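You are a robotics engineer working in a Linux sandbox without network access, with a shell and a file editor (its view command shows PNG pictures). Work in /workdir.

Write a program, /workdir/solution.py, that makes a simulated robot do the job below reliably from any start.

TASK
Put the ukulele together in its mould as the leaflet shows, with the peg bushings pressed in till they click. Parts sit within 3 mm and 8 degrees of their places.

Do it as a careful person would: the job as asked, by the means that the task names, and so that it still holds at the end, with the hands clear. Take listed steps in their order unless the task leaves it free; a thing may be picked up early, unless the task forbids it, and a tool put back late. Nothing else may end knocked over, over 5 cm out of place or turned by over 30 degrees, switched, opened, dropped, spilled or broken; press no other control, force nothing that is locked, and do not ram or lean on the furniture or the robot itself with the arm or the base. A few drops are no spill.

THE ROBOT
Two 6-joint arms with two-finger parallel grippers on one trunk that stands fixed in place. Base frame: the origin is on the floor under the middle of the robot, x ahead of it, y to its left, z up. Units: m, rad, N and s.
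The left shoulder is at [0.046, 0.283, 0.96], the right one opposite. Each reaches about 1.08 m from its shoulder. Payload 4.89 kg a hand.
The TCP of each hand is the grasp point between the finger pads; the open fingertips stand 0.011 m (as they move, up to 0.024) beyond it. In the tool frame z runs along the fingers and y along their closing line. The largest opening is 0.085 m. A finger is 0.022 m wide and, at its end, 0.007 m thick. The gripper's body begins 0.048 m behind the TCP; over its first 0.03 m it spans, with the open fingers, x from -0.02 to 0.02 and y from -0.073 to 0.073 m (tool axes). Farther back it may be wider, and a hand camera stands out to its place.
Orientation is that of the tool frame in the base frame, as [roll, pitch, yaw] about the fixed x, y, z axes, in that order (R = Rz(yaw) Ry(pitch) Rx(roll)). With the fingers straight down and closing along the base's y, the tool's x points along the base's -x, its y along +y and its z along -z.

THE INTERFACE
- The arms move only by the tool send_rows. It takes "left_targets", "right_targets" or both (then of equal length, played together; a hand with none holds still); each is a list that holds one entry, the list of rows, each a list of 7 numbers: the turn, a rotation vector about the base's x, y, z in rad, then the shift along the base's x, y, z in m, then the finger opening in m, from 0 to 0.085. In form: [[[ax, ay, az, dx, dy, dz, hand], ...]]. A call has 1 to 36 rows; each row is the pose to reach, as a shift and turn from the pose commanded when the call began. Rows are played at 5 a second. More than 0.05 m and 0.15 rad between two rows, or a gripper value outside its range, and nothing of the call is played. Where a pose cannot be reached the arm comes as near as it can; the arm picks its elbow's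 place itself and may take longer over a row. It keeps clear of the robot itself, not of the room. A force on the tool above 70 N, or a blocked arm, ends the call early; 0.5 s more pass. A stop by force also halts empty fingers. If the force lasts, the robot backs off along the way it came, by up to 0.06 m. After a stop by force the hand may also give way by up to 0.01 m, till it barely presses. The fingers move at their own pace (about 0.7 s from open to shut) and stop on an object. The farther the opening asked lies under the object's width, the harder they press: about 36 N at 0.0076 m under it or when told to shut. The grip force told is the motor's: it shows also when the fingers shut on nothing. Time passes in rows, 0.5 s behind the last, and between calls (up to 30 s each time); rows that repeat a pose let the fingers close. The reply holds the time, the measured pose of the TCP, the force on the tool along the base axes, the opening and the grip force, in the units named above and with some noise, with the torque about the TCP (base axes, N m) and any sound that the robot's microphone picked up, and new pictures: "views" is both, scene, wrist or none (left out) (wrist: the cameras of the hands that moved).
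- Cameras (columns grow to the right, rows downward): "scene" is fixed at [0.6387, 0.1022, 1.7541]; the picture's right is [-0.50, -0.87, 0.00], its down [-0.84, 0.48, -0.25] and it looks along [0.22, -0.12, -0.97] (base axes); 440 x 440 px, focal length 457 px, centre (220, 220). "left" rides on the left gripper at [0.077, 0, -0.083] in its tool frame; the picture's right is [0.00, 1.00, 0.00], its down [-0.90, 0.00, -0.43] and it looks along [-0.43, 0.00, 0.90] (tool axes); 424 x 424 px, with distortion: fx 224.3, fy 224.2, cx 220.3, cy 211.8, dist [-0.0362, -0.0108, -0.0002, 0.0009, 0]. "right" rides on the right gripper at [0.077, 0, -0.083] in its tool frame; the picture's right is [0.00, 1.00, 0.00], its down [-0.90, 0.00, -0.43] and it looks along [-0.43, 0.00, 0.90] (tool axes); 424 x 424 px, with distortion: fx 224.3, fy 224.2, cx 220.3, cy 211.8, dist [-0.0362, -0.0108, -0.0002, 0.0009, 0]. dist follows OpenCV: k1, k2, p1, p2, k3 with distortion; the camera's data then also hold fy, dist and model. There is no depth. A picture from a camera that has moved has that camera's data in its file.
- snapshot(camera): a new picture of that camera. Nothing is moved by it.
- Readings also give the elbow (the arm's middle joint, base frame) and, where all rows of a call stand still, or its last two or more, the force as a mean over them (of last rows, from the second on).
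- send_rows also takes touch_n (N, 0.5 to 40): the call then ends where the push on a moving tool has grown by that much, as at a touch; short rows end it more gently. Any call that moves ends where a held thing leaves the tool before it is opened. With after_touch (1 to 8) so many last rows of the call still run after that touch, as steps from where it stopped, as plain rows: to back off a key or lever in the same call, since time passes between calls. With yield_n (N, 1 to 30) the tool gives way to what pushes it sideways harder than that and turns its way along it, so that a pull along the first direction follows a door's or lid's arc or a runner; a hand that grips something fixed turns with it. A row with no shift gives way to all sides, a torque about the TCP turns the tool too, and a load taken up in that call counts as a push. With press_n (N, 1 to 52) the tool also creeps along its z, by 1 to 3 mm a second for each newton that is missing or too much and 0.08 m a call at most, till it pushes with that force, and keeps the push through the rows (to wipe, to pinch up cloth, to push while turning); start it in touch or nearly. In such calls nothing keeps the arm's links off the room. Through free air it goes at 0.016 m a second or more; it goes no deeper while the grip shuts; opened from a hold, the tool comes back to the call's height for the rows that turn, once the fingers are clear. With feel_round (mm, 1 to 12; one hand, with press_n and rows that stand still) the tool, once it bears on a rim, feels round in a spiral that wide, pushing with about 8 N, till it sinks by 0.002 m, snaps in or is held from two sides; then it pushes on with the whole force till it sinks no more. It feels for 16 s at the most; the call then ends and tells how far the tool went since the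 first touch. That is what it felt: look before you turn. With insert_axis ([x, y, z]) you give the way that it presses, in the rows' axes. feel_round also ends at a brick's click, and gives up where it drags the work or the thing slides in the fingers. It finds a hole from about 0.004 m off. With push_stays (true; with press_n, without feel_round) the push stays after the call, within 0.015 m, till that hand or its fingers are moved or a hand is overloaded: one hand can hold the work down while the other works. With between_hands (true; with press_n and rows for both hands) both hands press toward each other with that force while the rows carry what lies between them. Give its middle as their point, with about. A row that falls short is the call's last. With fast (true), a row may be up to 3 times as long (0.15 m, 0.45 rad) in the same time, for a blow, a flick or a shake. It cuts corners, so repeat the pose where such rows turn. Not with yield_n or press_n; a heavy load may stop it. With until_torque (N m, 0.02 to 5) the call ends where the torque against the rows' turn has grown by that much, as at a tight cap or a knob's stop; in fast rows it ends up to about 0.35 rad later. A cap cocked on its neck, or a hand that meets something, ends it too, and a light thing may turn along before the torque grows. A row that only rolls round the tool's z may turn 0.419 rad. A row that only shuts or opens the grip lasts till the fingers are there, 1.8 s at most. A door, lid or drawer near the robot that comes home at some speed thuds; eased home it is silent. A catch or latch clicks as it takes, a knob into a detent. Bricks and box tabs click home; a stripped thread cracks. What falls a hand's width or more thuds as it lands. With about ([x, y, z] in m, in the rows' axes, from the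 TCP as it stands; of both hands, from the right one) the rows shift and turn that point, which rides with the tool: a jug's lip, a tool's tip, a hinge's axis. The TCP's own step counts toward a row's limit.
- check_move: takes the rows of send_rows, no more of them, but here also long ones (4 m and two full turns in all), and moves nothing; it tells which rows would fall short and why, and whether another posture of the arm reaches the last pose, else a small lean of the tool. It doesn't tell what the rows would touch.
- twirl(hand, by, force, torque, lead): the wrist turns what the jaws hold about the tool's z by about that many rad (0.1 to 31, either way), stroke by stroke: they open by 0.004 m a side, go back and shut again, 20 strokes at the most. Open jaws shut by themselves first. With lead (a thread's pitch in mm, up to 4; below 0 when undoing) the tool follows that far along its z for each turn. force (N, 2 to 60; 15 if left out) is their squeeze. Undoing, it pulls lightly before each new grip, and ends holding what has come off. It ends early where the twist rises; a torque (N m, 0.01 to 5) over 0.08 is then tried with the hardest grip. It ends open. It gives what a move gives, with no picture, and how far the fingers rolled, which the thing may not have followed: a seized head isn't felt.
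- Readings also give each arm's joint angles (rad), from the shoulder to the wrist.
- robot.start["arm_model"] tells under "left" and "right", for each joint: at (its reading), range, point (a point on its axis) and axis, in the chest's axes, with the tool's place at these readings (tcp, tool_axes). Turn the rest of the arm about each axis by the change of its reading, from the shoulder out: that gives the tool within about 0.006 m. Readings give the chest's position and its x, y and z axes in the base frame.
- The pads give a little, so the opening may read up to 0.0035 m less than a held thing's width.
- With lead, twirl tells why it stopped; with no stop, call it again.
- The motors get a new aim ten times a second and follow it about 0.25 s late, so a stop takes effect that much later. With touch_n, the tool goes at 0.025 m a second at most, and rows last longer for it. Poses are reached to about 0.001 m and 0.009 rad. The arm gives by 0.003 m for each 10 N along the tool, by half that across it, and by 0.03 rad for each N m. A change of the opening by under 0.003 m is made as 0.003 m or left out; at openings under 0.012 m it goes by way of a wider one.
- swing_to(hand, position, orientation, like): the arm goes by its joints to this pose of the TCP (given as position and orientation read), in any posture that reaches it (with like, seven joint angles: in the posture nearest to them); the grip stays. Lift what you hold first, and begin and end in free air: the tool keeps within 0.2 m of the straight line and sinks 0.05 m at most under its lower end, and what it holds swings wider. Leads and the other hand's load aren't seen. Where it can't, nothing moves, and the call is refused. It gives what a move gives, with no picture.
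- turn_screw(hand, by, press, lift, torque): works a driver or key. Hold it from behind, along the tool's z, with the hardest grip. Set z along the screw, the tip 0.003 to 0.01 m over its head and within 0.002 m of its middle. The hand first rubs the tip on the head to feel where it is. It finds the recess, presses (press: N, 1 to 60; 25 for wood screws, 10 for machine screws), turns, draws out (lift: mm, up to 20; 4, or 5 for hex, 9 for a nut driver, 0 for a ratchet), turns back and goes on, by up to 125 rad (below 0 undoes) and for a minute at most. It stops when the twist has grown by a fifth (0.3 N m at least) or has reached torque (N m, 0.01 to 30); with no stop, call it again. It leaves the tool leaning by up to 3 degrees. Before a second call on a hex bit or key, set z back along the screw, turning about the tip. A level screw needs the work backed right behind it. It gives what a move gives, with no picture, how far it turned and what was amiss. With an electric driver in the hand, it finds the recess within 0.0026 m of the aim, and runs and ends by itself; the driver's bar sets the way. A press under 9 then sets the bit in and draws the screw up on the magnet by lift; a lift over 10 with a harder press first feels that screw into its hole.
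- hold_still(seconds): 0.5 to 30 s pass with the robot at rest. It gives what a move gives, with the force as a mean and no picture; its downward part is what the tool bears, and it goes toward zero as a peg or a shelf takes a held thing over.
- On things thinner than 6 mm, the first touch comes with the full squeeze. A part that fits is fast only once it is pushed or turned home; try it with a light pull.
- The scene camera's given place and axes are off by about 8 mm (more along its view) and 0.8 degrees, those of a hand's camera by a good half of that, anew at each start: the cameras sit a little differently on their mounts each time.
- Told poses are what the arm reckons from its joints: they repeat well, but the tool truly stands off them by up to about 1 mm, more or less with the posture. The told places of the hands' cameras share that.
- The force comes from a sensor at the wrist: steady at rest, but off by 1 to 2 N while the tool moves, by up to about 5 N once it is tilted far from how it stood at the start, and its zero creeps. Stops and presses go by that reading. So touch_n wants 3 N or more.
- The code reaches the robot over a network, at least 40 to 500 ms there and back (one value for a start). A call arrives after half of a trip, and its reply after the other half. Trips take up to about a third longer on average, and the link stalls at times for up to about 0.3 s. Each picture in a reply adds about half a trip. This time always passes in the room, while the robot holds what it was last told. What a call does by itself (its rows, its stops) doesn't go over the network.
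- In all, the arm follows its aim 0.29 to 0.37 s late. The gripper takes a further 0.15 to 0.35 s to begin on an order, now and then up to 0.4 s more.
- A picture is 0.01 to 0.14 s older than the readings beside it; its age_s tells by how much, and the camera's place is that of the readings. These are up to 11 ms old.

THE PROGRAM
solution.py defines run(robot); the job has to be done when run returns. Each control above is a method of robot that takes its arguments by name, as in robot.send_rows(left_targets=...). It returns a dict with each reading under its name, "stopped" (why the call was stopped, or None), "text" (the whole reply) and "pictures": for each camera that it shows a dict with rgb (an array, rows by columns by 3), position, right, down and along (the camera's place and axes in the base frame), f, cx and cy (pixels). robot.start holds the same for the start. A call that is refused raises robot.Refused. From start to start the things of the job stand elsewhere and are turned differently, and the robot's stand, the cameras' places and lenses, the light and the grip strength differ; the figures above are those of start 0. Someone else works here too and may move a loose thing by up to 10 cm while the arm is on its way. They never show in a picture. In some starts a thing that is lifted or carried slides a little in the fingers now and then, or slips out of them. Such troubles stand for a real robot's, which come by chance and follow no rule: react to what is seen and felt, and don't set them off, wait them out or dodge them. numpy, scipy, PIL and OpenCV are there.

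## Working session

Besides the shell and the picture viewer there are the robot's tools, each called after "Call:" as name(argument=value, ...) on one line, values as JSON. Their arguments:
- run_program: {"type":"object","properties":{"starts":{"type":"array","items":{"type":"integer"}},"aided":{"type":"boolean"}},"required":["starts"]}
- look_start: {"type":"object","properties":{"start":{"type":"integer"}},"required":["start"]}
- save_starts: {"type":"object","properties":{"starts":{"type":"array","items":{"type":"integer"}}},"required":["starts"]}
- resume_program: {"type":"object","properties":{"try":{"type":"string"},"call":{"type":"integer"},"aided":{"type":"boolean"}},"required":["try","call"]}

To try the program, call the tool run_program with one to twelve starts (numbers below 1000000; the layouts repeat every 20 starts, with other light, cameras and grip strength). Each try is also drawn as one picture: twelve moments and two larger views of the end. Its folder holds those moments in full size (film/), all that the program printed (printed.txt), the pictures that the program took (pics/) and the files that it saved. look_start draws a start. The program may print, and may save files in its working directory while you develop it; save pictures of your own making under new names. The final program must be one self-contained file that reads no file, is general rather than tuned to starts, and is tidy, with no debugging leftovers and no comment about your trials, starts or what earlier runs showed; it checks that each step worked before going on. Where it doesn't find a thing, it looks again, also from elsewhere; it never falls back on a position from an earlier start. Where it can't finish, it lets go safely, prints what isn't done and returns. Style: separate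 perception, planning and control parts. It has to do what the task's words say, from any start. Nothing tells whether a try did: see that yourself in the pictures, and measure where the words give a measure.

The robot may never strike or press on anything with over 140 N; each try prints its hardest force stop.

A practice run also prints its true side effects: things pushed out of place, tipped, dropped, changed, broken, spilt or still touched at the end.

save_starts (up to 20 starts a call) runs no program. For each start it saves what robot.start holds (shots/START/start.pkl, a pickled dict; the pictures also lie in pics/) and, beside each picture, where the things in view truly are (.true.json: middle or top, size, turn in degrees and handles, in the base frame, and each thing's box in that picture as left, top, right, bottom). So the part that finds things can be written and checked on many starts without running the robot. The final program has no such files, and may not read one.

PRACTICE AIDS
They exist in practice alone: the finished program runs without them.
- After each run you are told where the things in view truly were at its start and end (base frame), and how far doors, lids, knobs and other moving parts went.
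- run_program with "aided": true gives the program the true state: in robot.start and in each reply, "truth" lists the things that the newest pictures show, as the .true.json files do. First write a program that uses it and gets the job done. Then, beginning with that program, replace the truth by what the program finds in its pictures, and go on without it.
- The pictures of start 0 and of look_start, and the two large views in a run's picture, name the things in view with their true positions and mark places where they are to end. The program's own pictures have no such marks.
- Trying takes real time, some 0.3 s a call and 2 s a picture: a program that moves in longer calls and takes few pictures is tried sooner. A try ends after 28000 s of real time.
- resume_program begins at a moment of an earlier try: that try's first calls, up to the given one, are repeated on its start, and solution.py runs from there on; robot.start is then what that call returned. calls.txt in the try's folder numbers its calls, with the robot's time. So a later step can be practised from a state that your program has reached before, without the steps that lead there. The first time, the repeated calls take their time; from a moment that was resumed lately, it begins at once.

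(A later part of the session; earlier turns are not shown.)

```bash
cd /workdir/dev; cat tr.sh; cat sv.out | grep -v 1000.0; cat d1.out | tail -n +11; cat ../runs/040_start120/printed.txt | tail; cat ../runs/040_start123/trace.txt | cut -c1-220 | head -150
```

```text
#!/bin/bash
# tr.sh pattern [run]: greps the traces of the newest run
cd /workdir/runs; n=${2:-$(ls -d 0*/ | tail -1 | cut -c1-3)}; for d in ${n}_*; do echo "== $d"; grep -E "$1" $d/trace.txt | sed -E 's/ +/ /g; s/up\[[^]]*\]//; s/sd \[[^]]*\]//' | cut -c1-${W:-130}; done
/workdir/runs/037_start115 EXC KeyError('right')
039_start120 match 1.00 missing [] bad [('peg bushing', np.float64(29.6)), ('peg bushing', np.float64(71.2))] 64s
039_start121 match 1.00 missing [] bad [('peg bushing', np.float64(40.6)), ('peg bushing', np.float64(79.8)), ('peg bushing', np.float64(114.0))] 42s
039_start127 match 0.99 missing [] bad [('peg bushing', np.float64(40.3)), ('peg bushing', np.float64(76.9)), ('peg bushing', np.float64(104.9))] 57s
039_start129 match 0.98 missing [] bad [('peg bushing', np.float64(30.3)), ('peg bushing', np.float64(74.3)), ('peg bushing', np.float64(105.2))] 45s
039_start131 match 1.00 missing [] bad [('peg bushing', np.float64(45.1)), ('peg bushing', np.float64(75.4)), ('peg bushing', np.float64(111.2))] 55s
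039_start132 match 1.00 missing [] bad [('peg bushing', np.float64(29.1)), ('peg bushing', np.float64(75.4)), ('peg bushing', np.float64(107.9))] 69s
039_start133 match 0.99 missing [] bad [] 79s
039_start134 match 0.90 missing [] bad [('peg bushing', np.float64(38.9)), ('peg bushing', np.float64(74.4))] 53s
039_start136 match 1.00 missing [] bad [('peg bushing', np.float64(36.4)), ('peg bushing', np.float64(72.3)), ('peg bushing', np.float64(101.3))] 60s
039_start137 match 1.00 missing [] bad [('peg bushing', np.float64(30.0))] 53s
039_start138 match 1.00 missing [] bad [('peg bushing', np.float64(33.4)), ('peg bushing', np.float64(112.1)), ('peg bushing', np.float64(81.9))] 69s
039_start139 match 1.00 missing [] bad [('peg bushing', np.float64(78.4)), ('peg bushing', np.float64(107.1)), ('peg bushing', np.float64(43.5))] 67s
3 tuning peg [813.5  59.2 761.4] yaw-106.6 up[-1.  0.  0.] @uv[ -64. -146.   22.] | via left B 0.0 w5 lean0 az-107 up[-1.  0.  0.] 10s | via left B 0.0 w5 lean0 az-90 up[-1.  0.  0.] 9s | via left B 0.0 w5 lean0 az-90 up[-1.  0.  0.] 10s | via left B 0.0 w5 lean0 az-90 up[-1.  0.  0.] 10s
8 peg bushing [ 845.4 -155.2  745.9] yaw-91.2 up[0. 1. 0.] @uv[ 150. -114.    6.] | via left B 8.0 w12 lean25 az-1 up[0.  0.9 0.3] 20s | via right A -6.0 w12 lean46 az-0 up[0. 0. 1.] 1s | DIRECT left A [0 0] w12 lean26 az-30 0s
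8 peg bushing [842.6 -26.1 744.6] yaw80.2 up[-0.  0. -1.] @uv[  21. -117.    5.] | via right A -8.0 w7 lean45 az-10 up[0. 1. 0.] 67s | via left A -0.0 w12 lean5 az180 up[0.  0.9 0.3] 18s | via left A -6.0 w12 lean46 az180 up[0. 0. 1.] 1s | DIRECT left A [0 0] w12 lean26 az-30 0s
8 peg bushing [894.2  64.  745.9] yaw55.3 up[0. 1. 0.] @uv[-69. -65.   6.] | via left B 0.0 w12 lean0 az0 up[0.  0.9 0.3] 20s | via right A -6.0 w12 lean46 az-0 up[0. 0. 1.] 1s | DIRECT left A [0 0] w12 lean26 az-30 0s
8 peg bushing [847.6 -23.4 745.9] yaw50.9 up[0. 1. 0.] @uv[  18. -112.    6.] | via left A -6.0 w12 lean30 az-39 up[0.  0.9 0.3] 31s | via right A -6.0 w12 lean46 az-0 up[0. 0. 1.] 9s | DIRECT left A [0 0] w12 lean26 az-30 3s
8 peg bushing [877.6 -40.7 756.6] yaw-20.1 up[-0.  0. -1.] @uv[ 35. -82.  17.] | NONE 132s
8 peg bushing [894.4   1.  757.9] yaw14.8 up[0. 1. 0.] @uv[ -6. -65.  18.] | via left A 9.0 w7 lean5 az-75 up[0.  0.9 0.3] 19s | via right A -6.0 w12 lean46 az-0 up[0. 0. 1.] 1s | DIRECT left A [0 0] w12 lean26 az-30 0s
8 peg bushing [ 847.8 -162.4  744.6] yaw-183.5 up[-0.  0. -1.] @uv[ 157. -111.    5.] | NONE 82s
8 peg bushing [820.3 -61.6 759.6] yaw49.1 up[0. 1. 0.] @uv[  56. -139.   20.] | via left B -6.0 w12 lean0 az0 up[0.  0.9 0.3] 14s | via right A -6.0 w12 lean46 az-0 up[0. 0. 1.] 1s | DIRECT left A [0 0] w12 lean26 az-30 0s
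8 peg bushing [955.9 274.7 809.9] yaw19.0 up[0. 1. 0.] @uv[-280.   -4.   70.] | via left B 6.0 w12 lean0 az0 up[0.  0.9 0.3] 15s | via right A -6.0 w12 lean46 az-0 up[0. 0. 1.] 2s | DIRECT left A [0 0] w12 lean26 az-30 1s
8 peg bushing [954.7 260.6 808.5] yaw-203.8 up[-0.  0. -1.] @uv[-266.   -5.   69.] | NONE 79s
13 bridge [710.   -7.1 751.7] yaw-219.2 up[1. 0. 0.] @uv[   2. -249.   12.] | via right B -8.0 w70 lean30 az141 up[0. 0. 1.] 4s | DIRECT right A [0 0] w24 lean26 az-0 0s
13 bridge [ 976.1 -192.1  810.8] yaw-86.7 up[0. 0. 1.] @uv[187.  17.  71.] | DIRECT right B [0 0] w24 lean18 az-0 0s
13 bridge [799.3 -41.9 757.6] yaw-11.1 up[0. 0. 1.] @uv[  37. -160.   18.] | via left B [0 0] w70 lean2 az-11 up[0. 0. 1.] 1s | DIRECT right A [0 0] w24 lean26 az-0 0s
13 bridge [717.9  26.4 744. ] yaw-129.9 up[0. 0. 1.] @uv[ -31. -242.    4.] | DIRECT right A [0 0] w24 lean26 az-0 0s
13 bridge [693.4  -2.9 751.7] yaw8.0 up[1. 0. 0.] @uv[  -2. -266.   12.] | via right B -5.0 w70 lean45 az8 up[0. 0. 1.] 4s | DIRECT right A [0 0] w70 lean30 az90 0s
13 bridge [713.7  36.3 751.7] yaw-216.0 up[1. 0. 0.] @uv[ -41. -246.   12.] | via left B -8.0 w70 lean30 az144 up[0. 0. 1.] 3s | DIRECT right A [0 0] w24 lean26 az-0 0s
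13 bridge [681.9   4.9 744. ] yaw-231.6 up[-0.  0. -1.] @uv[ -10. -278.    4.] | via left B 9.0 w70 lean40 az-52 up[-1.  0.  0.] 32s | via left A 5.0 w70 lean50 az90 up[0. 0. 1.] 4s | DIRECT right A [0 0] w24 lean26 az-0 0s
13 bridge [ 943.  -176.8  810.8] yaw1.7 up[-0.  0. -1.] @uv[172. -16.  71.] | via right B 9.0 w70 lean45 az2 up[1. 0. 0.] 112s | via left A 5.0 w70 lean50 az-90 up[0. 0. 1.] 12s | DIRECT right A [0 0] w70 lean30 az90 1s
13 bridge [722.7  23.5 751.7] yaw71.1 up[1. 0. 0.] @uv[ -29. -237.   12.] | via left B 0.0 w70 lean0 az0 up[1. 0. 0.] 103s | via left A 5.0 w70 lean50 az-90 up[0. 0. 1.] 3s | DIRECT right A [0 0] w70 lean30 az90 0s
13 bridge [667.   62.5 744. ] yaw-25.5 up[0. 0. 1.] @uv[ -68. -292.    4.] | DIRECT right A [0 0] w24 lean26 az-0 0s
14 nut [869.9  47.2 744.5] yaw-160.8 up[0. 0. 1.] @uv[-52. -89.   5.] | DIRECT left A [0 0] w4 lean26 az-0 0s
14 nut [954.  108.7 813.9] yaw-142.5 up[-1.  0.  0.] @uv[-114.   -5.   74.] | via left B 8.0 w35 lean25 az38 up[-1.  0.  0.] 34s | via left B -5.0 w35 lean40 az-0 up[0. 0. 1.] 1s | DIRECT left A [0 0] w4 lean26 az-0 0s
14 nut [957.  147.7 816.3] yaw-66.4 up[0. 0. 1.] @uv[-153.   -2.   77.] | DIRECT left A [0 0] w4 lean26 az-0 0s
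14 nut [806.3 -60.9 755.8] yaw-99.4 up[-1.  0.  0.] @uv[  56. -153.   16.] | via left B -5.0 w35 lean0 az0 up[-1.  0.  0.] 30s | via left B -5.0 w35 lean40 az-0 up[0. 0. 1.] 0s | DIRECT left A [0 0] w4 lean26 az-0 0s
14 nut [822.5  13.6 758.1] yaw9.7 up[0. 0. 1.] @uv[ -19. -137.   18.] | DIRECT left A [0 0] w4 lean26 az-0 0s
14 nut [883.9  55.3 742.1] yaw-149.9 up[-1.  0.  0.] @uv[-61. -76.   2.] | via left B 0.0 w35 leannan az0 up[-1.  0.  0.] 32s | via left B -5.0 w35 lean40 az-0 up[0. 0. 1.] 0s | DIRECT left A [0 0] w4 lean26 az-0 0s
14 nut [897.6 144.  742.1] yaw-55.2 up[-1.  0.  0.] @uv[-149.  -62.    2.] | NONE 48s
14 nut [878.6  49.  742.1] yaw-33.5 up[-1.  0.  0.] @uv[-54. -81.   2.] | via left B 0.0 w35 lean0 az0 up[-1.  0.  0.] 47s | via left B -5.0 w35 lean40 az-0 up[0. 0. 1.] 0s | DIRECT left A [0 0] w4 lean26 az-0 0s
14 nut [852.2  52.2 742.1] yaw46.9 up[-1.  0.  0.] @uv[ -57. -107.    2.] | NONE 34s
14 nut [ 778.5 -118.1  755.8] yaw-19.3 up[-1.  0.  0.] @uv[ 113. -181.   16.] | via left B 0.0 w35 lean0 az0 up[-1.  0.  0.] 26s | via left B -5.0 w35 lean40 az-0 up[0. 0. 1.] 0s | DIRECT left A [0 0] w4 lean26 az-0 0s
15 saddle [ 912.5 -201.4  808. ] yaw23.9 up[-1.  0.  0.] @uv[196. -47.  68.] | via right B 0.0 w49 lean0 az24 up[-1.  0.  0.] 24s | via left B -5.0 w49 lean35 az-0 up[0. 0. 1.] 0s | DIRECT right A [0 0] w3 lean26 az-0 0s
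15 saddle [ 776.1 -183.8  759. ] yaw-216.4 up[0. 0. 1.] @uv[ 179. -183.   19.] | DIRECT right A [0 0] w3 lean26 az-0 0s
15 saddle [ 936.6 -197.4  808. ] yaw-248.2 up[-1.  0.  0.] @uv[192. -23.  68.] | via right B -8.0 w49 lean0 az112 up[-1.  0.  0.] 26s | via left B -5.0 w49 lean35 az-0 up[0. 0. 1.] 0s | DIRECT right A [0 0] w3 lean26 az-0 0s
15 saddle [ 917.2 -194.7  808. ] yaw-268.5 up[-1.  0.  0.] @uv[189. -42.  68.] | via right B 0.0 w49 lean0 az91 up[-1.  0.  0.] 25s | via left B -5.0 w49 lean35 az-0 up[0. 0. 1.] 0s | DIRECT right A [0 0] w3 lean26 az-0 0s
15 saddle [ 900.2 -155.9  812.2] yaw-11.7 up[0. 0. 1.] @uv[151. -59.  72.] | DIRECT right A [0 0] w3 lean26 az-0 0s
15 saddle [ 837.9 -202.4  745.4] yaw-10.6 up[0. 0. 1.] @uv[ 197. -121.    6.] | NONE 24s
15 saddle [ 907.6 -121.5  808. ] yaw-203.3 up[-1.  0.  0.] @uv[116. -52.  68.] | via right B 0.0 w49 lean0 az157 up[-1.  0.  0.] 25s | via left B -5.0 w49 lean35 az-0 up[0. 0. 1.] 0s | DIRECT right A [0 0] w3 lean26 az-0 0s
15 saddle [ 920.8 -183.   812.2] yaw77.7 up[0. 0. 1.] @uv[178. -38.  72.] | via right A 5.0 w49 lean10 az78 up[0. 0. 1.] 2s | DIRECT right A [0 0] w3 lean26 az-0 0s
15 saddle [ 968.7 -202.8  808. ] yaw-93.3 up[-1.  0.  0.] @uv[197.  10.  68.] | NONE 27s
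15 saddle [ 918.6 -137.4  808. ] yaw-38.7 up[-1.  0.  0.] @uv[132. -41.  68.] | via right B 0.0 w49 lean0 az0 up[-1.  0.  0.] 24s | via left B 0.0 w49 lean0 az0 up[-1.  0.  0.] 25s | via left B -5.0 w49 lean35 az-0 up[0. 0. 1.] 0s | DIRECT right A [0 0] w3 lean26 az-0 0s
16 bridge pin [792.7  13.8 756.5] yaw30.4 up[0.   1.   0.07] @uv[ -19. -167.   17.] | NONE 15s
16 bridge pin [834.9 -15.6 742.9] yaw3.9 up[0.   1.   0.07] @uv[  10. -125.    3.] | NONE 18s
16 bridge pin [821.8   3.3 756.5] yaw-15.9 up[0.   1.   0.07] @uv[  -8. -138.   17.] | DIRECT right A 8.0 w7 lean45 az75 0s
16 bridge pin [793.8  11.7 756.5] yaw-37.7 up[0.   1.   0.07] @uv[ -17. -166.   17.] | NONE 19s
16 bridge pin [809.  -44.8 756.5] yaw19.4 up[0.   1.   0.07] @uv[  40. -150.   17.] | DIRECT right B -8.0 w7 lean30 az75 112s
16 bridge pin [817.6  26.3 756.5] yaw-158.4 up[0.   1.   0.07] @uv[ -31. -142.   17.] | DIRECT right A 8.0 w7 lean50 az75 1s
16 bridge pin [ 942.9 -111.4  809.7] yaw-90.0 up[0.   1.   0.07] @uv[106. -16.  70.] | DIRECT right A 8.0 w7 lean30 az-30 0s
16 bridge pin [ 915.1 -105.2  809.7] yaw-193.6 up[0.   1.   0.07] @uv[100. -44.  70.] | via right A -8.0 w7 lean9 az76 up[0.  1.  0.1] 6s | DIRECT right A 8.0 w7 lean45 az75 0s
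16 bridge pin [808.5  44.4 756.5] yaw43.4 up[0.   1.   0.07] @uv[ -50. -151.   17.] | via left B 0.0 w7 lean1 az133 up[0.  1.  0.1] 1s | DIRECT right A 8.0 w7 lean45 az75 0s
16 bridge pin [882.9 -55.4 754.9] yaw-17.2 up[0.   1.   0.07] @uv[ 50. -76.  15.] | NONE 16s
missing []
STEP 0 short brace call 21 t 35.7
   relocate [-0.05 -0.04  0.04 -0.61 -0.77  0.36] m0.83 a0.75 n294
  shove short brace [1011.6  140.9  745.1] yaw1.6 up[-0. -0.  1.] lean29 az0 [  1.07 114.96  -0.08] call 27
   feel 3.0 asked -12.0 went [  0.   -0.1 -11.3] False F [ 0.5 -2.1  0. ] w 0.0
   found 1.05 short brace [1008.7  252.7  745.1] yaw1.9 up[0. 0. 1.] False TRUTH [([1009.0, 252.0, 746.0], 2.0, 0)] around [1012.78  255.77  745.12] cpu 12 call 38
   relocate [ 0.22 -0.67  0.11 -1.47  0.92  1.16] m0.79 a0.78 n272
  ferry short brace [1009.   252.   745.2] yaw1.9 up[0. 0. 1.] lean33 az-79 roll6 call 42
   feel 3.0 asked -15.9 went [  0.8   0.4 -15.7] False F [-0.9 -0.2  0.5] w 0.012
   fingers 0.0 7.2 F [-0.9 -0.6  1.8]
   feel 2.5 asked -12.7 went [-0.2  0.  -6.1] True F [-0.7 -1.5  1.8] w 0.0072
   fingers 13.2 12.7 F [-0.8 -1.   0.8]
   fingers 22.0 22.1 F [-1.1 -1.   0.8]
   found 1.05 short brace [988.6 328.5 745.2] yaw23.7 up[-0.  0.  1.] False TRUTH [([989.0, 328.0, 746.0], 24.0, 0)] around [989.54 328.42 745.92] cpu 10 call 56
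  plan left short brace [988.6 328.5 745.2] yaw23.7 up[-0.  0.  1.] | A [0 0] w7 lean30 az-66 | A [0 0] w7 lean30 az0 call 56
   relocate [ 0.04 -0.28  0.08  1.37  0.04  1.73] m0.76 a0.92 n299
   feel 4 asked -13.8 went [ -0.1  -0.3 -13.3] False F [-1.6 -0.2  0.7] w 0.0161
   fingers 0.0 6.7 F [-1.4 -0.1  0.6]
   ! stopped in row 31 (left hand): the held thing left the tool; the commanded pose is now the measured one
PRINT short brace: the part slipped out of the fingers
  SLIP short brace after 15.0 s [ -52.8 -379.1   69.9] call 65
   fingers 12.0 12.0 F [ 0.3 -1.9  0.2]
   measure_host [ 0.01 -0.45 -0.07  0.03 -0.15 -0.19] m1.00 a1.00 n94
   measure_seated [-0.37  0.   -0.    0.03 -0.07 -0.75] m0.12 a0.09 n144
   measure_host [ 0.17 -0.38 -0.02  0.62 -0.25  0.16] m1.00 a1.00 n104
   measure_seated [-0.01  0.11  0.02  0.1  -0.07 -8.95] m0.33 a0.54 n140
   measure_host [ 0.35 -0.29 -0.11  0.97 -0.02  0.35] m1.00 a1.00 n122
   measure_seated [ 0.77  0.31  0.    0.09  0.07 -4.88] m0.20 a0.33 n154
   found 0.46 short brace [1029.7   48.6  798.8] yaw-184.7 up[-0.08 -0.01  1.  ] True TRUTH [([1062.0, 135.0, 754.0], 4.0, 0)] around [937.99 -47.32 815.13] cpu 16 call 74
   found 0.38 short brace [ 956.8 -239.1  808.8] yaw-90.1 up[-1.  0.  0.] True TRUTH [([935.0, -49.0, 789.0], 39.0, 70)] around [ 959.51 -236.22  816.84] cpu 9 call 101
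   found 0.40 short brace [ 963.3 -237.7  806.8] yaw-90.1 up[-1. -0. -0.] True TRUTH [([935.0, -49.0, 789.0], 39.0, 70)] around [ 973.51 -236.22  816.84] cpu 9 call 107
   found 0.40 short brace [ 966.8 -318.9  767.1] yaw-182.6 up[-0.13  0.4   0.91] True TRUTH [([935.0, -49.0, 789.0], 39.0, 70)] around [ 929.51 -278.22  776.64] cpu 8 call 113
PRINT TROUBLE 0 no short brace is to be found
STEP 1 long brace call 113 t 313.6
   relocate [ 0.36 -0.3  -0.39 -0.9  -6.53  0.36] m0.93 a0.94 n349
  ferry long brace [1062.1  135.   753. ] yaw4.0 up[0.01 0.   1.  ] lean31 az-48 roll21 call 118
   feel 3.0 asked -15.0 went [  5.    0.5 -14.7] False F [-1.  -1.4  0.9] w 0.0139
   fingers 0.0 6.7 F [-0.9 -1.   0.8]
   feel 2.5 asked -11.5 went [-0.1  0.1 -6.3] True F [-1.3 -0.6  1.1] w 0.0067
   fingers 12.7 12.7 F [-1.3 -0.5  0.6]
   fingers 22.0 22.1 F [-1.3 -0.3  0.4]
   found 1.04 long brace [996.  311.8 745.3] yaw23.8 up[-0. -0.  1.] False TRUTH [([997.0, 311.0, 746.0], 24.0, 0)] around [996.74 312.04 746.55] cpu 15 call 132
  plan right long brace [996.  311.8 745.3] yaw23.8 up[-0. -0.  1.] | A [ 0 60] w7 lean46 az-66 | A [  0 -10] w7 lean34 az0 call 132
   relocate [-0.43 -0.    0.    0.01 -0.03  9.64] m0.00 a0.00 n333
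PRINT long brace: the long brace has moved
   found 1.04 long brace [1058.8  239.8  745.3] yaw23.9 up[ 0.   -0.01  1.  ] False TRUTH [([1059.0, 239.0, 746.0], 24.0, 0)] around [995.99 311.84 745.31] cpu 14 call 143
  plan right long brace [1058.8  239.8  745.3] yaw23.9 up[ 0.   -0.01  1.  ] | A [ 0 60] w7 lean46 az-66 | A [  0 -10] w7 lean34 az0 call 143
   relocate [ 0.15 -0.51 -0.47  0.31  0.79 -0.32] m0.80 a0.85 n331
   feel 4 asked -14.4 went [  0.    0.2 -14.3] False F [-1.5 -1.4  0.9] w 0.0156
   fingers 0.0 6.7 F [-1.5 -1.5  0.9]
   measure_held [ 0.87  0.63 -0.05 -0.38  3.04  5.8 ] m0.75 a0.91 n239
   sight moved [-0.73  0.62  0.29] [-0.19 -0.12  0.37] ('truth', [0.8, -0.6, 0.6], 0, 0)
   fingers 0.0 6.7 F [-1.5 -0.7  0.9]
   fingers 20.0 19.900000000000002 F [-1.8 -0.3  0.2]
   fingers 0.0 6.7 F [-1.2 -0.4  0.9]
   measure_held [-0.09  0.12 -0.07 -0.17 -4.9  -0.2 ] m0.99 a1.00 n193
   sight moved [ 1.12 -0.06  0.13] [0.11 0.25 0.  ] ('truth', [0.1, -0.8, -1.0], 0, 0)
   measure_host [ 0.26 -0.41  0.11  0.22  0.18 -3.03] m0.98 a0.98 n121
   settle 1 [-0.04  0.22  0.56 -0.06  0.02  0.33]
   feel 8 asked -8.5 went [ 0.   0.  -4.6] False F [-4.3  1.   5.4] w 0.0067
   rock False [-0.33 -0.85  2.8 ]
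   measure_held [ 0.32 -0.01 -0.07  0.05 -8.91 -0.09] m1.00 a1.00 n194
   sight moved [ 1.05 -0.09  0.24] [-0.    0.43 -0.07] ('truth', [0.4, -0.7, -0.5], 1, 1)
   measure_host [-0.1  -0.15  0.3   0.23  0.39 -2.99] m0.98 a0.98 n121
   settle 0 [ 0.07 -0.07 -0.03  0.01  0.18 -0.75]
   feel 8 asked -8.5 went [-0.4  0.  -2.9] True F [-0.5  0.6  1.1] w 0.0067
   rock False [-0.19  0.43  4.73]
   measure_held [-0.01 -0.13  0.24  0.31 17.8  -7.24] m0.87 a0.49 n196
   measure_held [ -2.75   0.04   0.38   0.22 -48.63  -4.09] m0.96 a0.99 n228
   measure_held [ -3.51   0.05  -0.02   0.23 -74.69  -3.75] m0.96 a0.99 n223
   measure_held [ -2.07   0.05   0.44   0.31 -85.1   -3.84] m0.95 a0.99 n225
   measure_held [ -2.15   0.02   0.75   0.17 -26.26  -4.65] m0.99 a1.00 n232
   measure_held [-0.99  0.04 -0.28  0.26  0.62 -3.74] m0.93 a0.74 n225
   measure_held [ -1.28   0.04  -0.98   0.33 -24.59  -3.64] m0.88 a0.75 n235
   sight moved [ 9.93 -0.04  4.14] [  0.04 -12.25  -0.27] ('truth', [2.3, -0.4, 0.6], 11, 14)
   measure_host [ 0.08 -0.34  0.17 -0.03  0.14 -2.48] m0.97 a0.96 n111
   settle 2 [ 0.33  0.33 -0.21  0.4  -0.1   0.81]
   feel 8 asked -8.5 went [-0.5 -0.5 -8.4] False F [-0.1  0.6 -0.4] w 0.0067
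   rock True [ 0.48 -0.2  -0.73]
   fingers 12.7 12.7 F [-0.2  0.8 -0.2]
   measure_host [ 0.22 -0.27 -0.38 -0.6   0.54 -2.44] m0.96 a0.97 n165
   measure_seated [ 0.19 -0.   -0.    0.86  0.01 -6.16] m0.73 a0.42 n180
PRINT long brace: the long brace does not show in its place
   measure_host [-0.14 -0.54 -0.03 -0.62 -0.33 -3.13] m0.99 a0.99 n205
   measure_seated [-0.48  0.26  0.05 -0.02 -0.12  2.74] m0.22 a0.46 n197
   measure_host [ 0.22 -0.25  0.02  0.55 -0.29 -2.36] m0.96 a0.96 n102
   measure_seated [ 0.9  -0.14 -0.09 -0.1   0.05  3.25] m0.57 a0.80 n141
   measure_host [ 0.03 -0.29  0.05 -0.49 -0.78 -3.37] m0.96 a0.97 n118
   measure_seated [ 0.44  0.11 -0.02 -0.02 -0.01 -1.35] m0.26 a0.42 n195
   found 0.78 long brace [ 974.1 -181.1  780. ] yaw-88.4 up[-0.16  0.22  0.96] True TRUTH [([971.0, -184.0, 786.0], -90.0, 19)] around [ 959.73 -182.8   798.26] cpu 17 call 190
  plan right long brace [ 974.1 -181.1  780. ] yaw-88.4 up[-0.16  0.22  0.96] | B [  0 -10] w7 lean24 az26 | B [  0 -10] w7 lean9 az0 call 190
   relocate [-0.28 -0.86  0.19  4.03 -0.01 -4.69] m0.87 a0.42 n335
   feel 4 asked -35.1 went [ -0.1   0.1 -34.7] False F [-0.2  0.2  0.3] w 0.0156
   fingers 0.0 6.7 F [-0.6  0.   0.7]
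   measure_held [-1.41 -0.21 -0.04 -1.67 -8.26 -4.72] m0.81 a0.68 n158
   measure_held [ 0.21  0.01  4.78  0.76 58.65 -1.57] m1.00 a1.00 n175
   measure_held [-0.17  0.09  5.49  0.91 66.99 -2.36] m0.74 a0.90 n181
   measure_held [-0.31 -0.01  2.92  0.91  8.58 -1.25] m0.95 a0.88 n177
   measure_held [-1.1  -0.01  4.01 -1.65 33.92 -2.21] m0.89 a0.74 n171
   measure_held [ 0.15 -0.01  3.88  0.34 14.85 -1.57] m0.95 a0.88 n175
   measure_held [-0.34  0.22  3.77 -1.25 57.69  1.82] m0.74 a0.64 n163
   sight moved [-2.24  0.28  5.32] [-0.03 -8.66 -0.14] ('truth', [1.2, -0.8, 1.8], 7, 9)
   measure_host [-0.54 -1.   -0.08  2.08  0.6  -2.64] m0.99 a1.00 n115
PRINT long brace: the long brace cannot be brought to its seat
   feel 2.5 asked -25.4 went [ 0.   0.1 -7.5] True F [-1.   0.1  1. ] w 0.0067
   fingers 12.7 12.7 F [-0.3  0.6  0. ]
   measure_host [-0.09 -0.34 -0.1  -0.51 -0.64 -3.44] m1.00 a1.00 n199
   measure_seated [-0.41  0.04  0.   -0.01 -0.1   2.57] m0.18 a0.37 n195
   measure_host [ 0.   -0.24 -0.05 -0.09  0.61 -2.82] m0.96 a0.97 n113
   measure_seated [-0.87 -0.06 -0.05 -0.1  -0.06  4.33] m0.60 a0.71 n160
   measure_host [-0.05 -0.58 -0.15 -0.84 -1.8  -3.46] m1.00 a1.00 n116
   measure_seated [ 1.24 -0.03 -0.12  0.02 -0.01 48.38] m0.61 a0.41 n192
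   found 0.96 long brace [ 975.2 -181.   786. ] yaw-91.4 up[-0.01  0.34  0.94] True TRUTH [([975.0, -182.0, 787.0], -91.0, 20)] around [ 973.5  -180.99  795.18] cpu 17 call 209
PRINT TROUBLE 1 the long brace could not be put in
STEP 2 soundboard call 209 t 585.0
  plan left soundboard [756.7 241.3 752.8] yaw-89.9 up[-0. -0.  1.] | A [34. 24.] w67 lean38 az-26 | A [34. 24.] w67 lean38 az-26 call 209
   relocate [0.07 0.02 0.35 0.03 0.39 1.1 ] m0.97 a1.00 n355
   feel 4 asked -10.0 went [-0.2  0.7 -9.7] False F [-0.3 -1.6  0.3] w 0.0796
   fingers 0.0 67.2 F [-0.1 -1.7  3.1]
   measure_held [-0.38  0.18 -0.28  0.89 -2.07 -4.18] m0.93 a0.93 n83
   sight moved [-0.08 -0.58 -0.74] [ 0.08  0.06 -0.21] ('truth', [-0.2, 0.1, 3.2], 0, 0)
   measure_host [ 0.41 -0.13 -0.07 -0.07  0.2  -0.33] m1.00 a1.00 n46
   settle 4 [ 0.21 -0.06  0.14 -0.22 -0.06  0.21]
   feel 4 asked -13.7 went [ 0.2 -0.1 -3.9] True F [-0.4 -1.5  1.8] w 0.0672
   push (8.0, 8) went [ 0.2 -0.1 -1. ] F [-0.4 -1.2  6.8] 
   ! the left tool went since the first touch: [-0.0004, -0.0004, 0.0]
   round (1,) went [-0.4 -0.4 -0.1] F [-1.3 -1.7  8.5] dt 17.0
   push (8.0, 5) went [ 0.   0.  -0.4] F [-1.1 -2.2  6.8] 
   push (1, 9) went [-0.3  0.2  1.9] F [-0.7 -2.2  0.8] 
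   lower False [ 1.25 -1.23  8.82]
   measure_held [-0.05 -0.02 -0.16  3.51 13.46 -1.9 ] m0.93 a0.94 n82
   sight moved [-0.1   0.14  0.4 ] [-0.48 -0.67 -0.12] ('truth', [0.1, -0.6, 2.4], 1, 1)
   measure_host [ 0.2   0.09 -0.15 -0.24  0.88 -0.54] m1.00 a1.00 n49
   settle 2 [-0.14 -0.4   0.25  0.22 -0.4   0.11]
   feel 4 asked -13.7 went [ 0.5  0.2 -3.3] True F [-0.3 -2.6  1.9] w 0.0672
   push (8.0, 8) went [ 0.1 -0.4 -1.5] F [ 0.  -1.8  8. ] 
   ! the left tool went since the first touch: [0.0002, -0.0009, -0.0007]
   round (2,) went [ 0.3 -0.8 -0.6] F [-1.3 -0.5  8.1] dt 16.9
   push (8.0, 5) went [-0.2 -0.5 -0.1] F [-1.3 -0.9  7.6] 
   push (1, 9) went [0.4 0.5 2. ] F [-0.7 -1.9  1.5] 
   lower False [1.21 1.16 9.03]
   measure_held [-0.12 -0.04 -0.17  6.12 21.51 -0.58] m0.89 a0.88 n76
   sight moved [ 0.19 -0.24  0.71] [-0.81 -1.09 -0.02] ('truth', [-0.1, 0.4, 2.7], 1, 1)
   measure_host [ 0.53 -0.02 -0.17 -0.26  0.73 -0.06] m1.00 a1.00 n47
   settle 0 [ 0.14 -0.04  0.05 -0.12 -0.04 -0.1 ]
   feel 4 asked -13.7 went [ 1.   0.  -3.3] True F [-0.7 -1.9  2. ] w 0.0672
   push (8.0, 8) went [-0.2  0.  -1.8] F [-1.2 -1.3  7.8] 
   ! the left tool went since the first touch: [-0.001, 0.0008, 0.0002] stopped in row 2 (left hand): it sank and bears again, or is held from two sides; the commanded pose is now the measured one
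   round (3,) went [-1.1  0.7  0.3] F [ 0.  -3.1  1.3] dt 5.8
   push (8.0, 5) went [ 0.1  0.2 -1.3] F [-0.7 -2.1  7.5] 
```

```bash
cd /workdir/dev; ls -la --time-style=full-iso ../runs/040_start120/ | cut -c30-; cat ../runs/040_start120/printed.txt | tail -5;  grep -vE 'measure_|settle|fingers' ../runs/040_start120/trace.txt | cut -c1-200 | tail -42; ls -la --time-style=full-iso ../runs/040_start131/state*.pkl ../runs/040_start123/log.pkl | cut -c30-;  ls -la --time-style=full-iso sv.out d1.out; free -m; ps aux | grep python | head
```

```text
4096 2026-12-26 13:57:59.835288002 +0000 .
4096 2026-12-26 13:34:32.587351199 +0000 ..
4356 1970-01-01 00:00:00.000000000 +0000 calls.txt
4096 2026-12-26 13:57:59.735288006 +0000 film
3987 1970-01-01 00:00:00.000000000 +0000 film.png
5688 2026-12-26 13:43:20.035327512 +0000 fit00.png
5711 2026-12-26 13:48:03.255314793 +0000 fit01.png
4152 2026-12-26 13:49:29.239310932 +0000 fit02.png
1938 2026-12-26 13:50:36.839307896 +0000 fit03.png
9948 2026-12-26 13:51:53.015304475 +0000 fit04.png
4096 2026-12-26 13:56:55.231290903 +0000 pics
   0 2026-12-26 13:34:33.007351181 +0000 printed.txt
7995 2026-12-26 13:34:32.595972584 +0000 solution.py
7077 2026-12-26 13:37:16.255343849 +0000 state00.pkl
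7077 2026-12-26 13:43:20.051327512 +0000 state01.pkl
7077 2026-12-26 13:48:03.271314793 +0000 state02.pkl
7225 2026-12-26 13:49:29.259310931 +0000 state03.pkl
7230 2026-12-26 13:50:36.851307895 +0000 state04.pkl
7230 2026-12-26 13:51:53.031304474 +0000 state05.pkl
7874 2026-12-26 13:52:57.035301600 +0000 trace.txt
   relocate [ 0.54 -0.47 -0.5  -3.41 -2.09 -2.62] m0.94 a1.00 n375
  ferry long brace [1074.5  113.8  752.6] yaw4.5 up[ 0. -0.  1.] lean35 az-41 roll26 call 80
   feel 3.0 asked -14.4 went [  6.8   0.5 -14.7] False F [0.7 0.5 1.5] w 0.0159
   feel 2.5 asked -12.2 went [ 0.2 -0.2 -6.7] True F [0.8 0.2 2.1] w 0.007
   found 1.04 long brace [997.5 313.5 745.1] yaw24.1 up[ 0. -0.  1.] False TRUTH [([998.0, 313.0, 746.0], 24.0, 0)] around [997.22 313.31 745.51] cpu 15 call 94
  plan right long brace [997.5 313.5 745.1] yaw24.1 up[ 0. -0.  1.] | A [ 0 60] w7 lean46 az-66 | A [0 0] w7 lean38 az0 call 94
   relocate [ 0.31 -0.35 -0.17 -0.88  0.01  0.17] m0.86 a0.92 n340
   feel 4 asked -14.0 went [  0.    0.  -14.5] False F [ 0.4 -0.1  2.2] w 0.0155
   sight moved [-0.01 -0.76 -0.17] [ 0.11 -0.18  0.18] ('truth', [0.0, 0.1, 1.4], 0, 0)
   sight moved [ 2.57 -0.92 -0.29] [0.04 0.44 0.1 ] ('truth', [-0.9, -1.1, 0.5], 0, 1)
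   feel 8 asked -8.5 went [ 0.  -0.2 -8. ] False F [ 0.5  2.2 -0.2] w 0.0067
   rock True [-0.17  0.32 -0.58]
STEP 2 soundboard call 121 t 369.5
  plan left soundboard [757.2 241.5 752.7] yaw-90.0 up[0. 0. 1.] | A [34. 24.] w67 lean38 az-26 | A [34. 24.] w67 lean38 az-26 call 121
   relocate [-0.14  0.04  0.3   1.02  0.98  0.95] m1.00 a1.00 n361
   feel 4 asked -11.3 went [ -0.1   0.4 -11.1] False F [1.3 0.9 1.3] w 0.0795
   sight moved [0.07 0.56 0.06] [ 0.    0.13 -0.16] ('truth', [0.2, -0.3, 3.4], 0, 0)
   feel 4 asked -13.7 went [  0.    0.  -12.9] False F [ 1.5 -0.2  2.9] w 0.0677
   lower True [-0.07  0.11 -0.64]
STEP 3 tuning peg call 138 t 411.2
  plan left tuning peg [813.2 -70.3 769.3] yaw-90.0 up[0. 0. 1.] | A [0 0] w13 lean22 az-60 | A [0 0] w13 lean22 az-60 call 138
   relocate [ 0.11 -0.14  0.11 -0.04  0.08  0.  ] m0.93 a0.95 n58
   feel 4 asked -18.0 went [  0.    0.1 -17.6] False F [0.4 0.3 1.3] w 0.0226
   sight moved [ 0.63  0.42 -0.17] [-0.07 -0.02  0.07] ('truth', [-0.7, -0.8, 0.5], 0, 0)
   feel 4 asked -14.1 went [ -0.2  -0.4 -13.1] False F [0.3 0.2 3.6] w 0.0129
   lower True [ 0.31 -0.14 -0.37]
STEP 4 tuning peg call 152 t 445.8
  plan left tuning peg [813.2  13.6 769.4] yaw-90.0 up[0. 0. 1.] | A [0 0] w13 lean26 az-30 | A [0 0] w13 lean26 az-30 call 152
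   relocate [ 0.09 -0.18  0.19  0.03  0.04  0.  ] m0.93 a0.95 n57
   feel 4 asked -17.9 went [ -0.1  -0.2 -17.9] False F [0.6 0.3 1.3] w 0.0226
   sight moved [0.78 0.73 0.31] [0.22 0.56 0.01] ('truth', [-0.3, -0.4, -0.5], 1, 1)
   feel 4 asked -14.1 went [ 0.  -0.2 -3.3] True F [0.4 0.2 0.3] w 0.0129
   push (8.0, 8) went [  0.1   0.  -10.3] F [0.  0.1 7. ] 
   push (1, 9) went [ 0.  -0.2  1.8] F [0.5 0.1 1.2] 
   lower True [0.44 0.11 1.12]
STEP 5 tuning peg call 172 t 487.8
  plan left tuning peg [813.1  55.5 769.5] yaw-90.0 up[0. 0. 1.] | A [0 0] w13 lean26 az-30 | A [0 0] w13 lean26 az-30 call 172
   relocate [-0.03  0.14  0.15 -0.02  0.06  0.  ] m0.89 a0.94 n56
   feel 4 asked -18.0 went [  0.    0.2 -17.9] False F [0.6 0.1 0.9] w 0.0226
   ! stopped in row 12 (left hand): the held thing left the tool; the commanded pose is now the measured one
  SLIP tuning peg after 3.2 s [ 9.2 78.3  1.6] call 178
   found 0.77 tuning peg [842.5 110.3 746.8] yaw-260.8 up[0.   1.   0.06] True TRUTH [([843.0, 110.0, 746.0], -81.0, 90)] around [822.46 133.78 771.28] cpu 17 call 186
7389 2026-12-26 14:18:23.495233048 +0000 ../runs/040_start123/log.pkl
7077 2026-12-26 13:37:15.551343881 +0000 ../runs/040_start131/state00.pkl
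7077 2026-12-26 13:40:54.615334043 +0000 ../runs/040_start131/state01.pkl
7077 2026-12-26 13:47:18.995316781 +0000 ../runs/040_start131/state02.pkl
7225 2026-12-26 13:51:22.443305848 +0000 ../runs/040_start131/state03.pkl
7225 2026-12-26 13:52:43.303302217 +0000 ../runs/040_start131/state04.pkl
7226 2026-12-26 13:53:59.075298814 +0000 ../runs/040_start131/state05.pkl
7226 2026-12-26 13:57:24.399289593 +0000 ../runs/040_start131/state06.pkl
7226 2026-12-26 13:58:46.943285886 +0000 ../runs/040_start131/state07.pkl
7374 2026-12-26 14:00:03.475282449 +0000 ../runs/040_start131/state08.pkl
7375 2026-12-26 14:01:32.291278460 +0000 ../runs/040_start131/state09.pkl
7374 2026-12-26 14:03:15.251273837 +0000 ../runs/040_start131/state10.pkl
7375 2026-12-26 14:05:22.947268102 +0000 ../runs/040_start131/state11.pkl
7375 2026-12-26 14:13:10.011247127 +0000 ../runs/040_start131/state12.pkl
7522 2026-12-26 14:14:47.607242744 +0000 ../runs/040_start131/state13.pkl
7522 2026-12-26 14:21:37.151224351 +0000 ../runs/040_start131/state14.pkl
7528 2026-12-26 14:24:01.875217852 +0000 ../runs/040_start131/state15.pkl
7529 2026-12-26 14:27:23.491208798 +0000 ../runs/040_start131/state16.pkl
7534 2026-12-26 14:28:33.499205654 +0000 ../runs/040_start131/state17.pkl
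7534 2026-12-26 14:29:31.267778423 +0000 ../runs/040_start131/state18.pkl
7533 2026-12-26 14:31:13.219198481 +0000 ../runs/040_start131/state19.pkl
-rw-r--r-- 1 agent agent 9966 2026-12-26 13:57:19.723289803 +0000 d1.out
-rw-r--r-- 1 agent agent 5623 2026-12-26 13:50:26.891308343 +0000 sv.out
               total        used        free      shared  buff/cache   available
Mem:            3984         360        3251          13         601        3624
Swap:              0           0           0
agent    10140  0.0  0.0   4320  2676 ?        S    14:41   0:00 grep python
```

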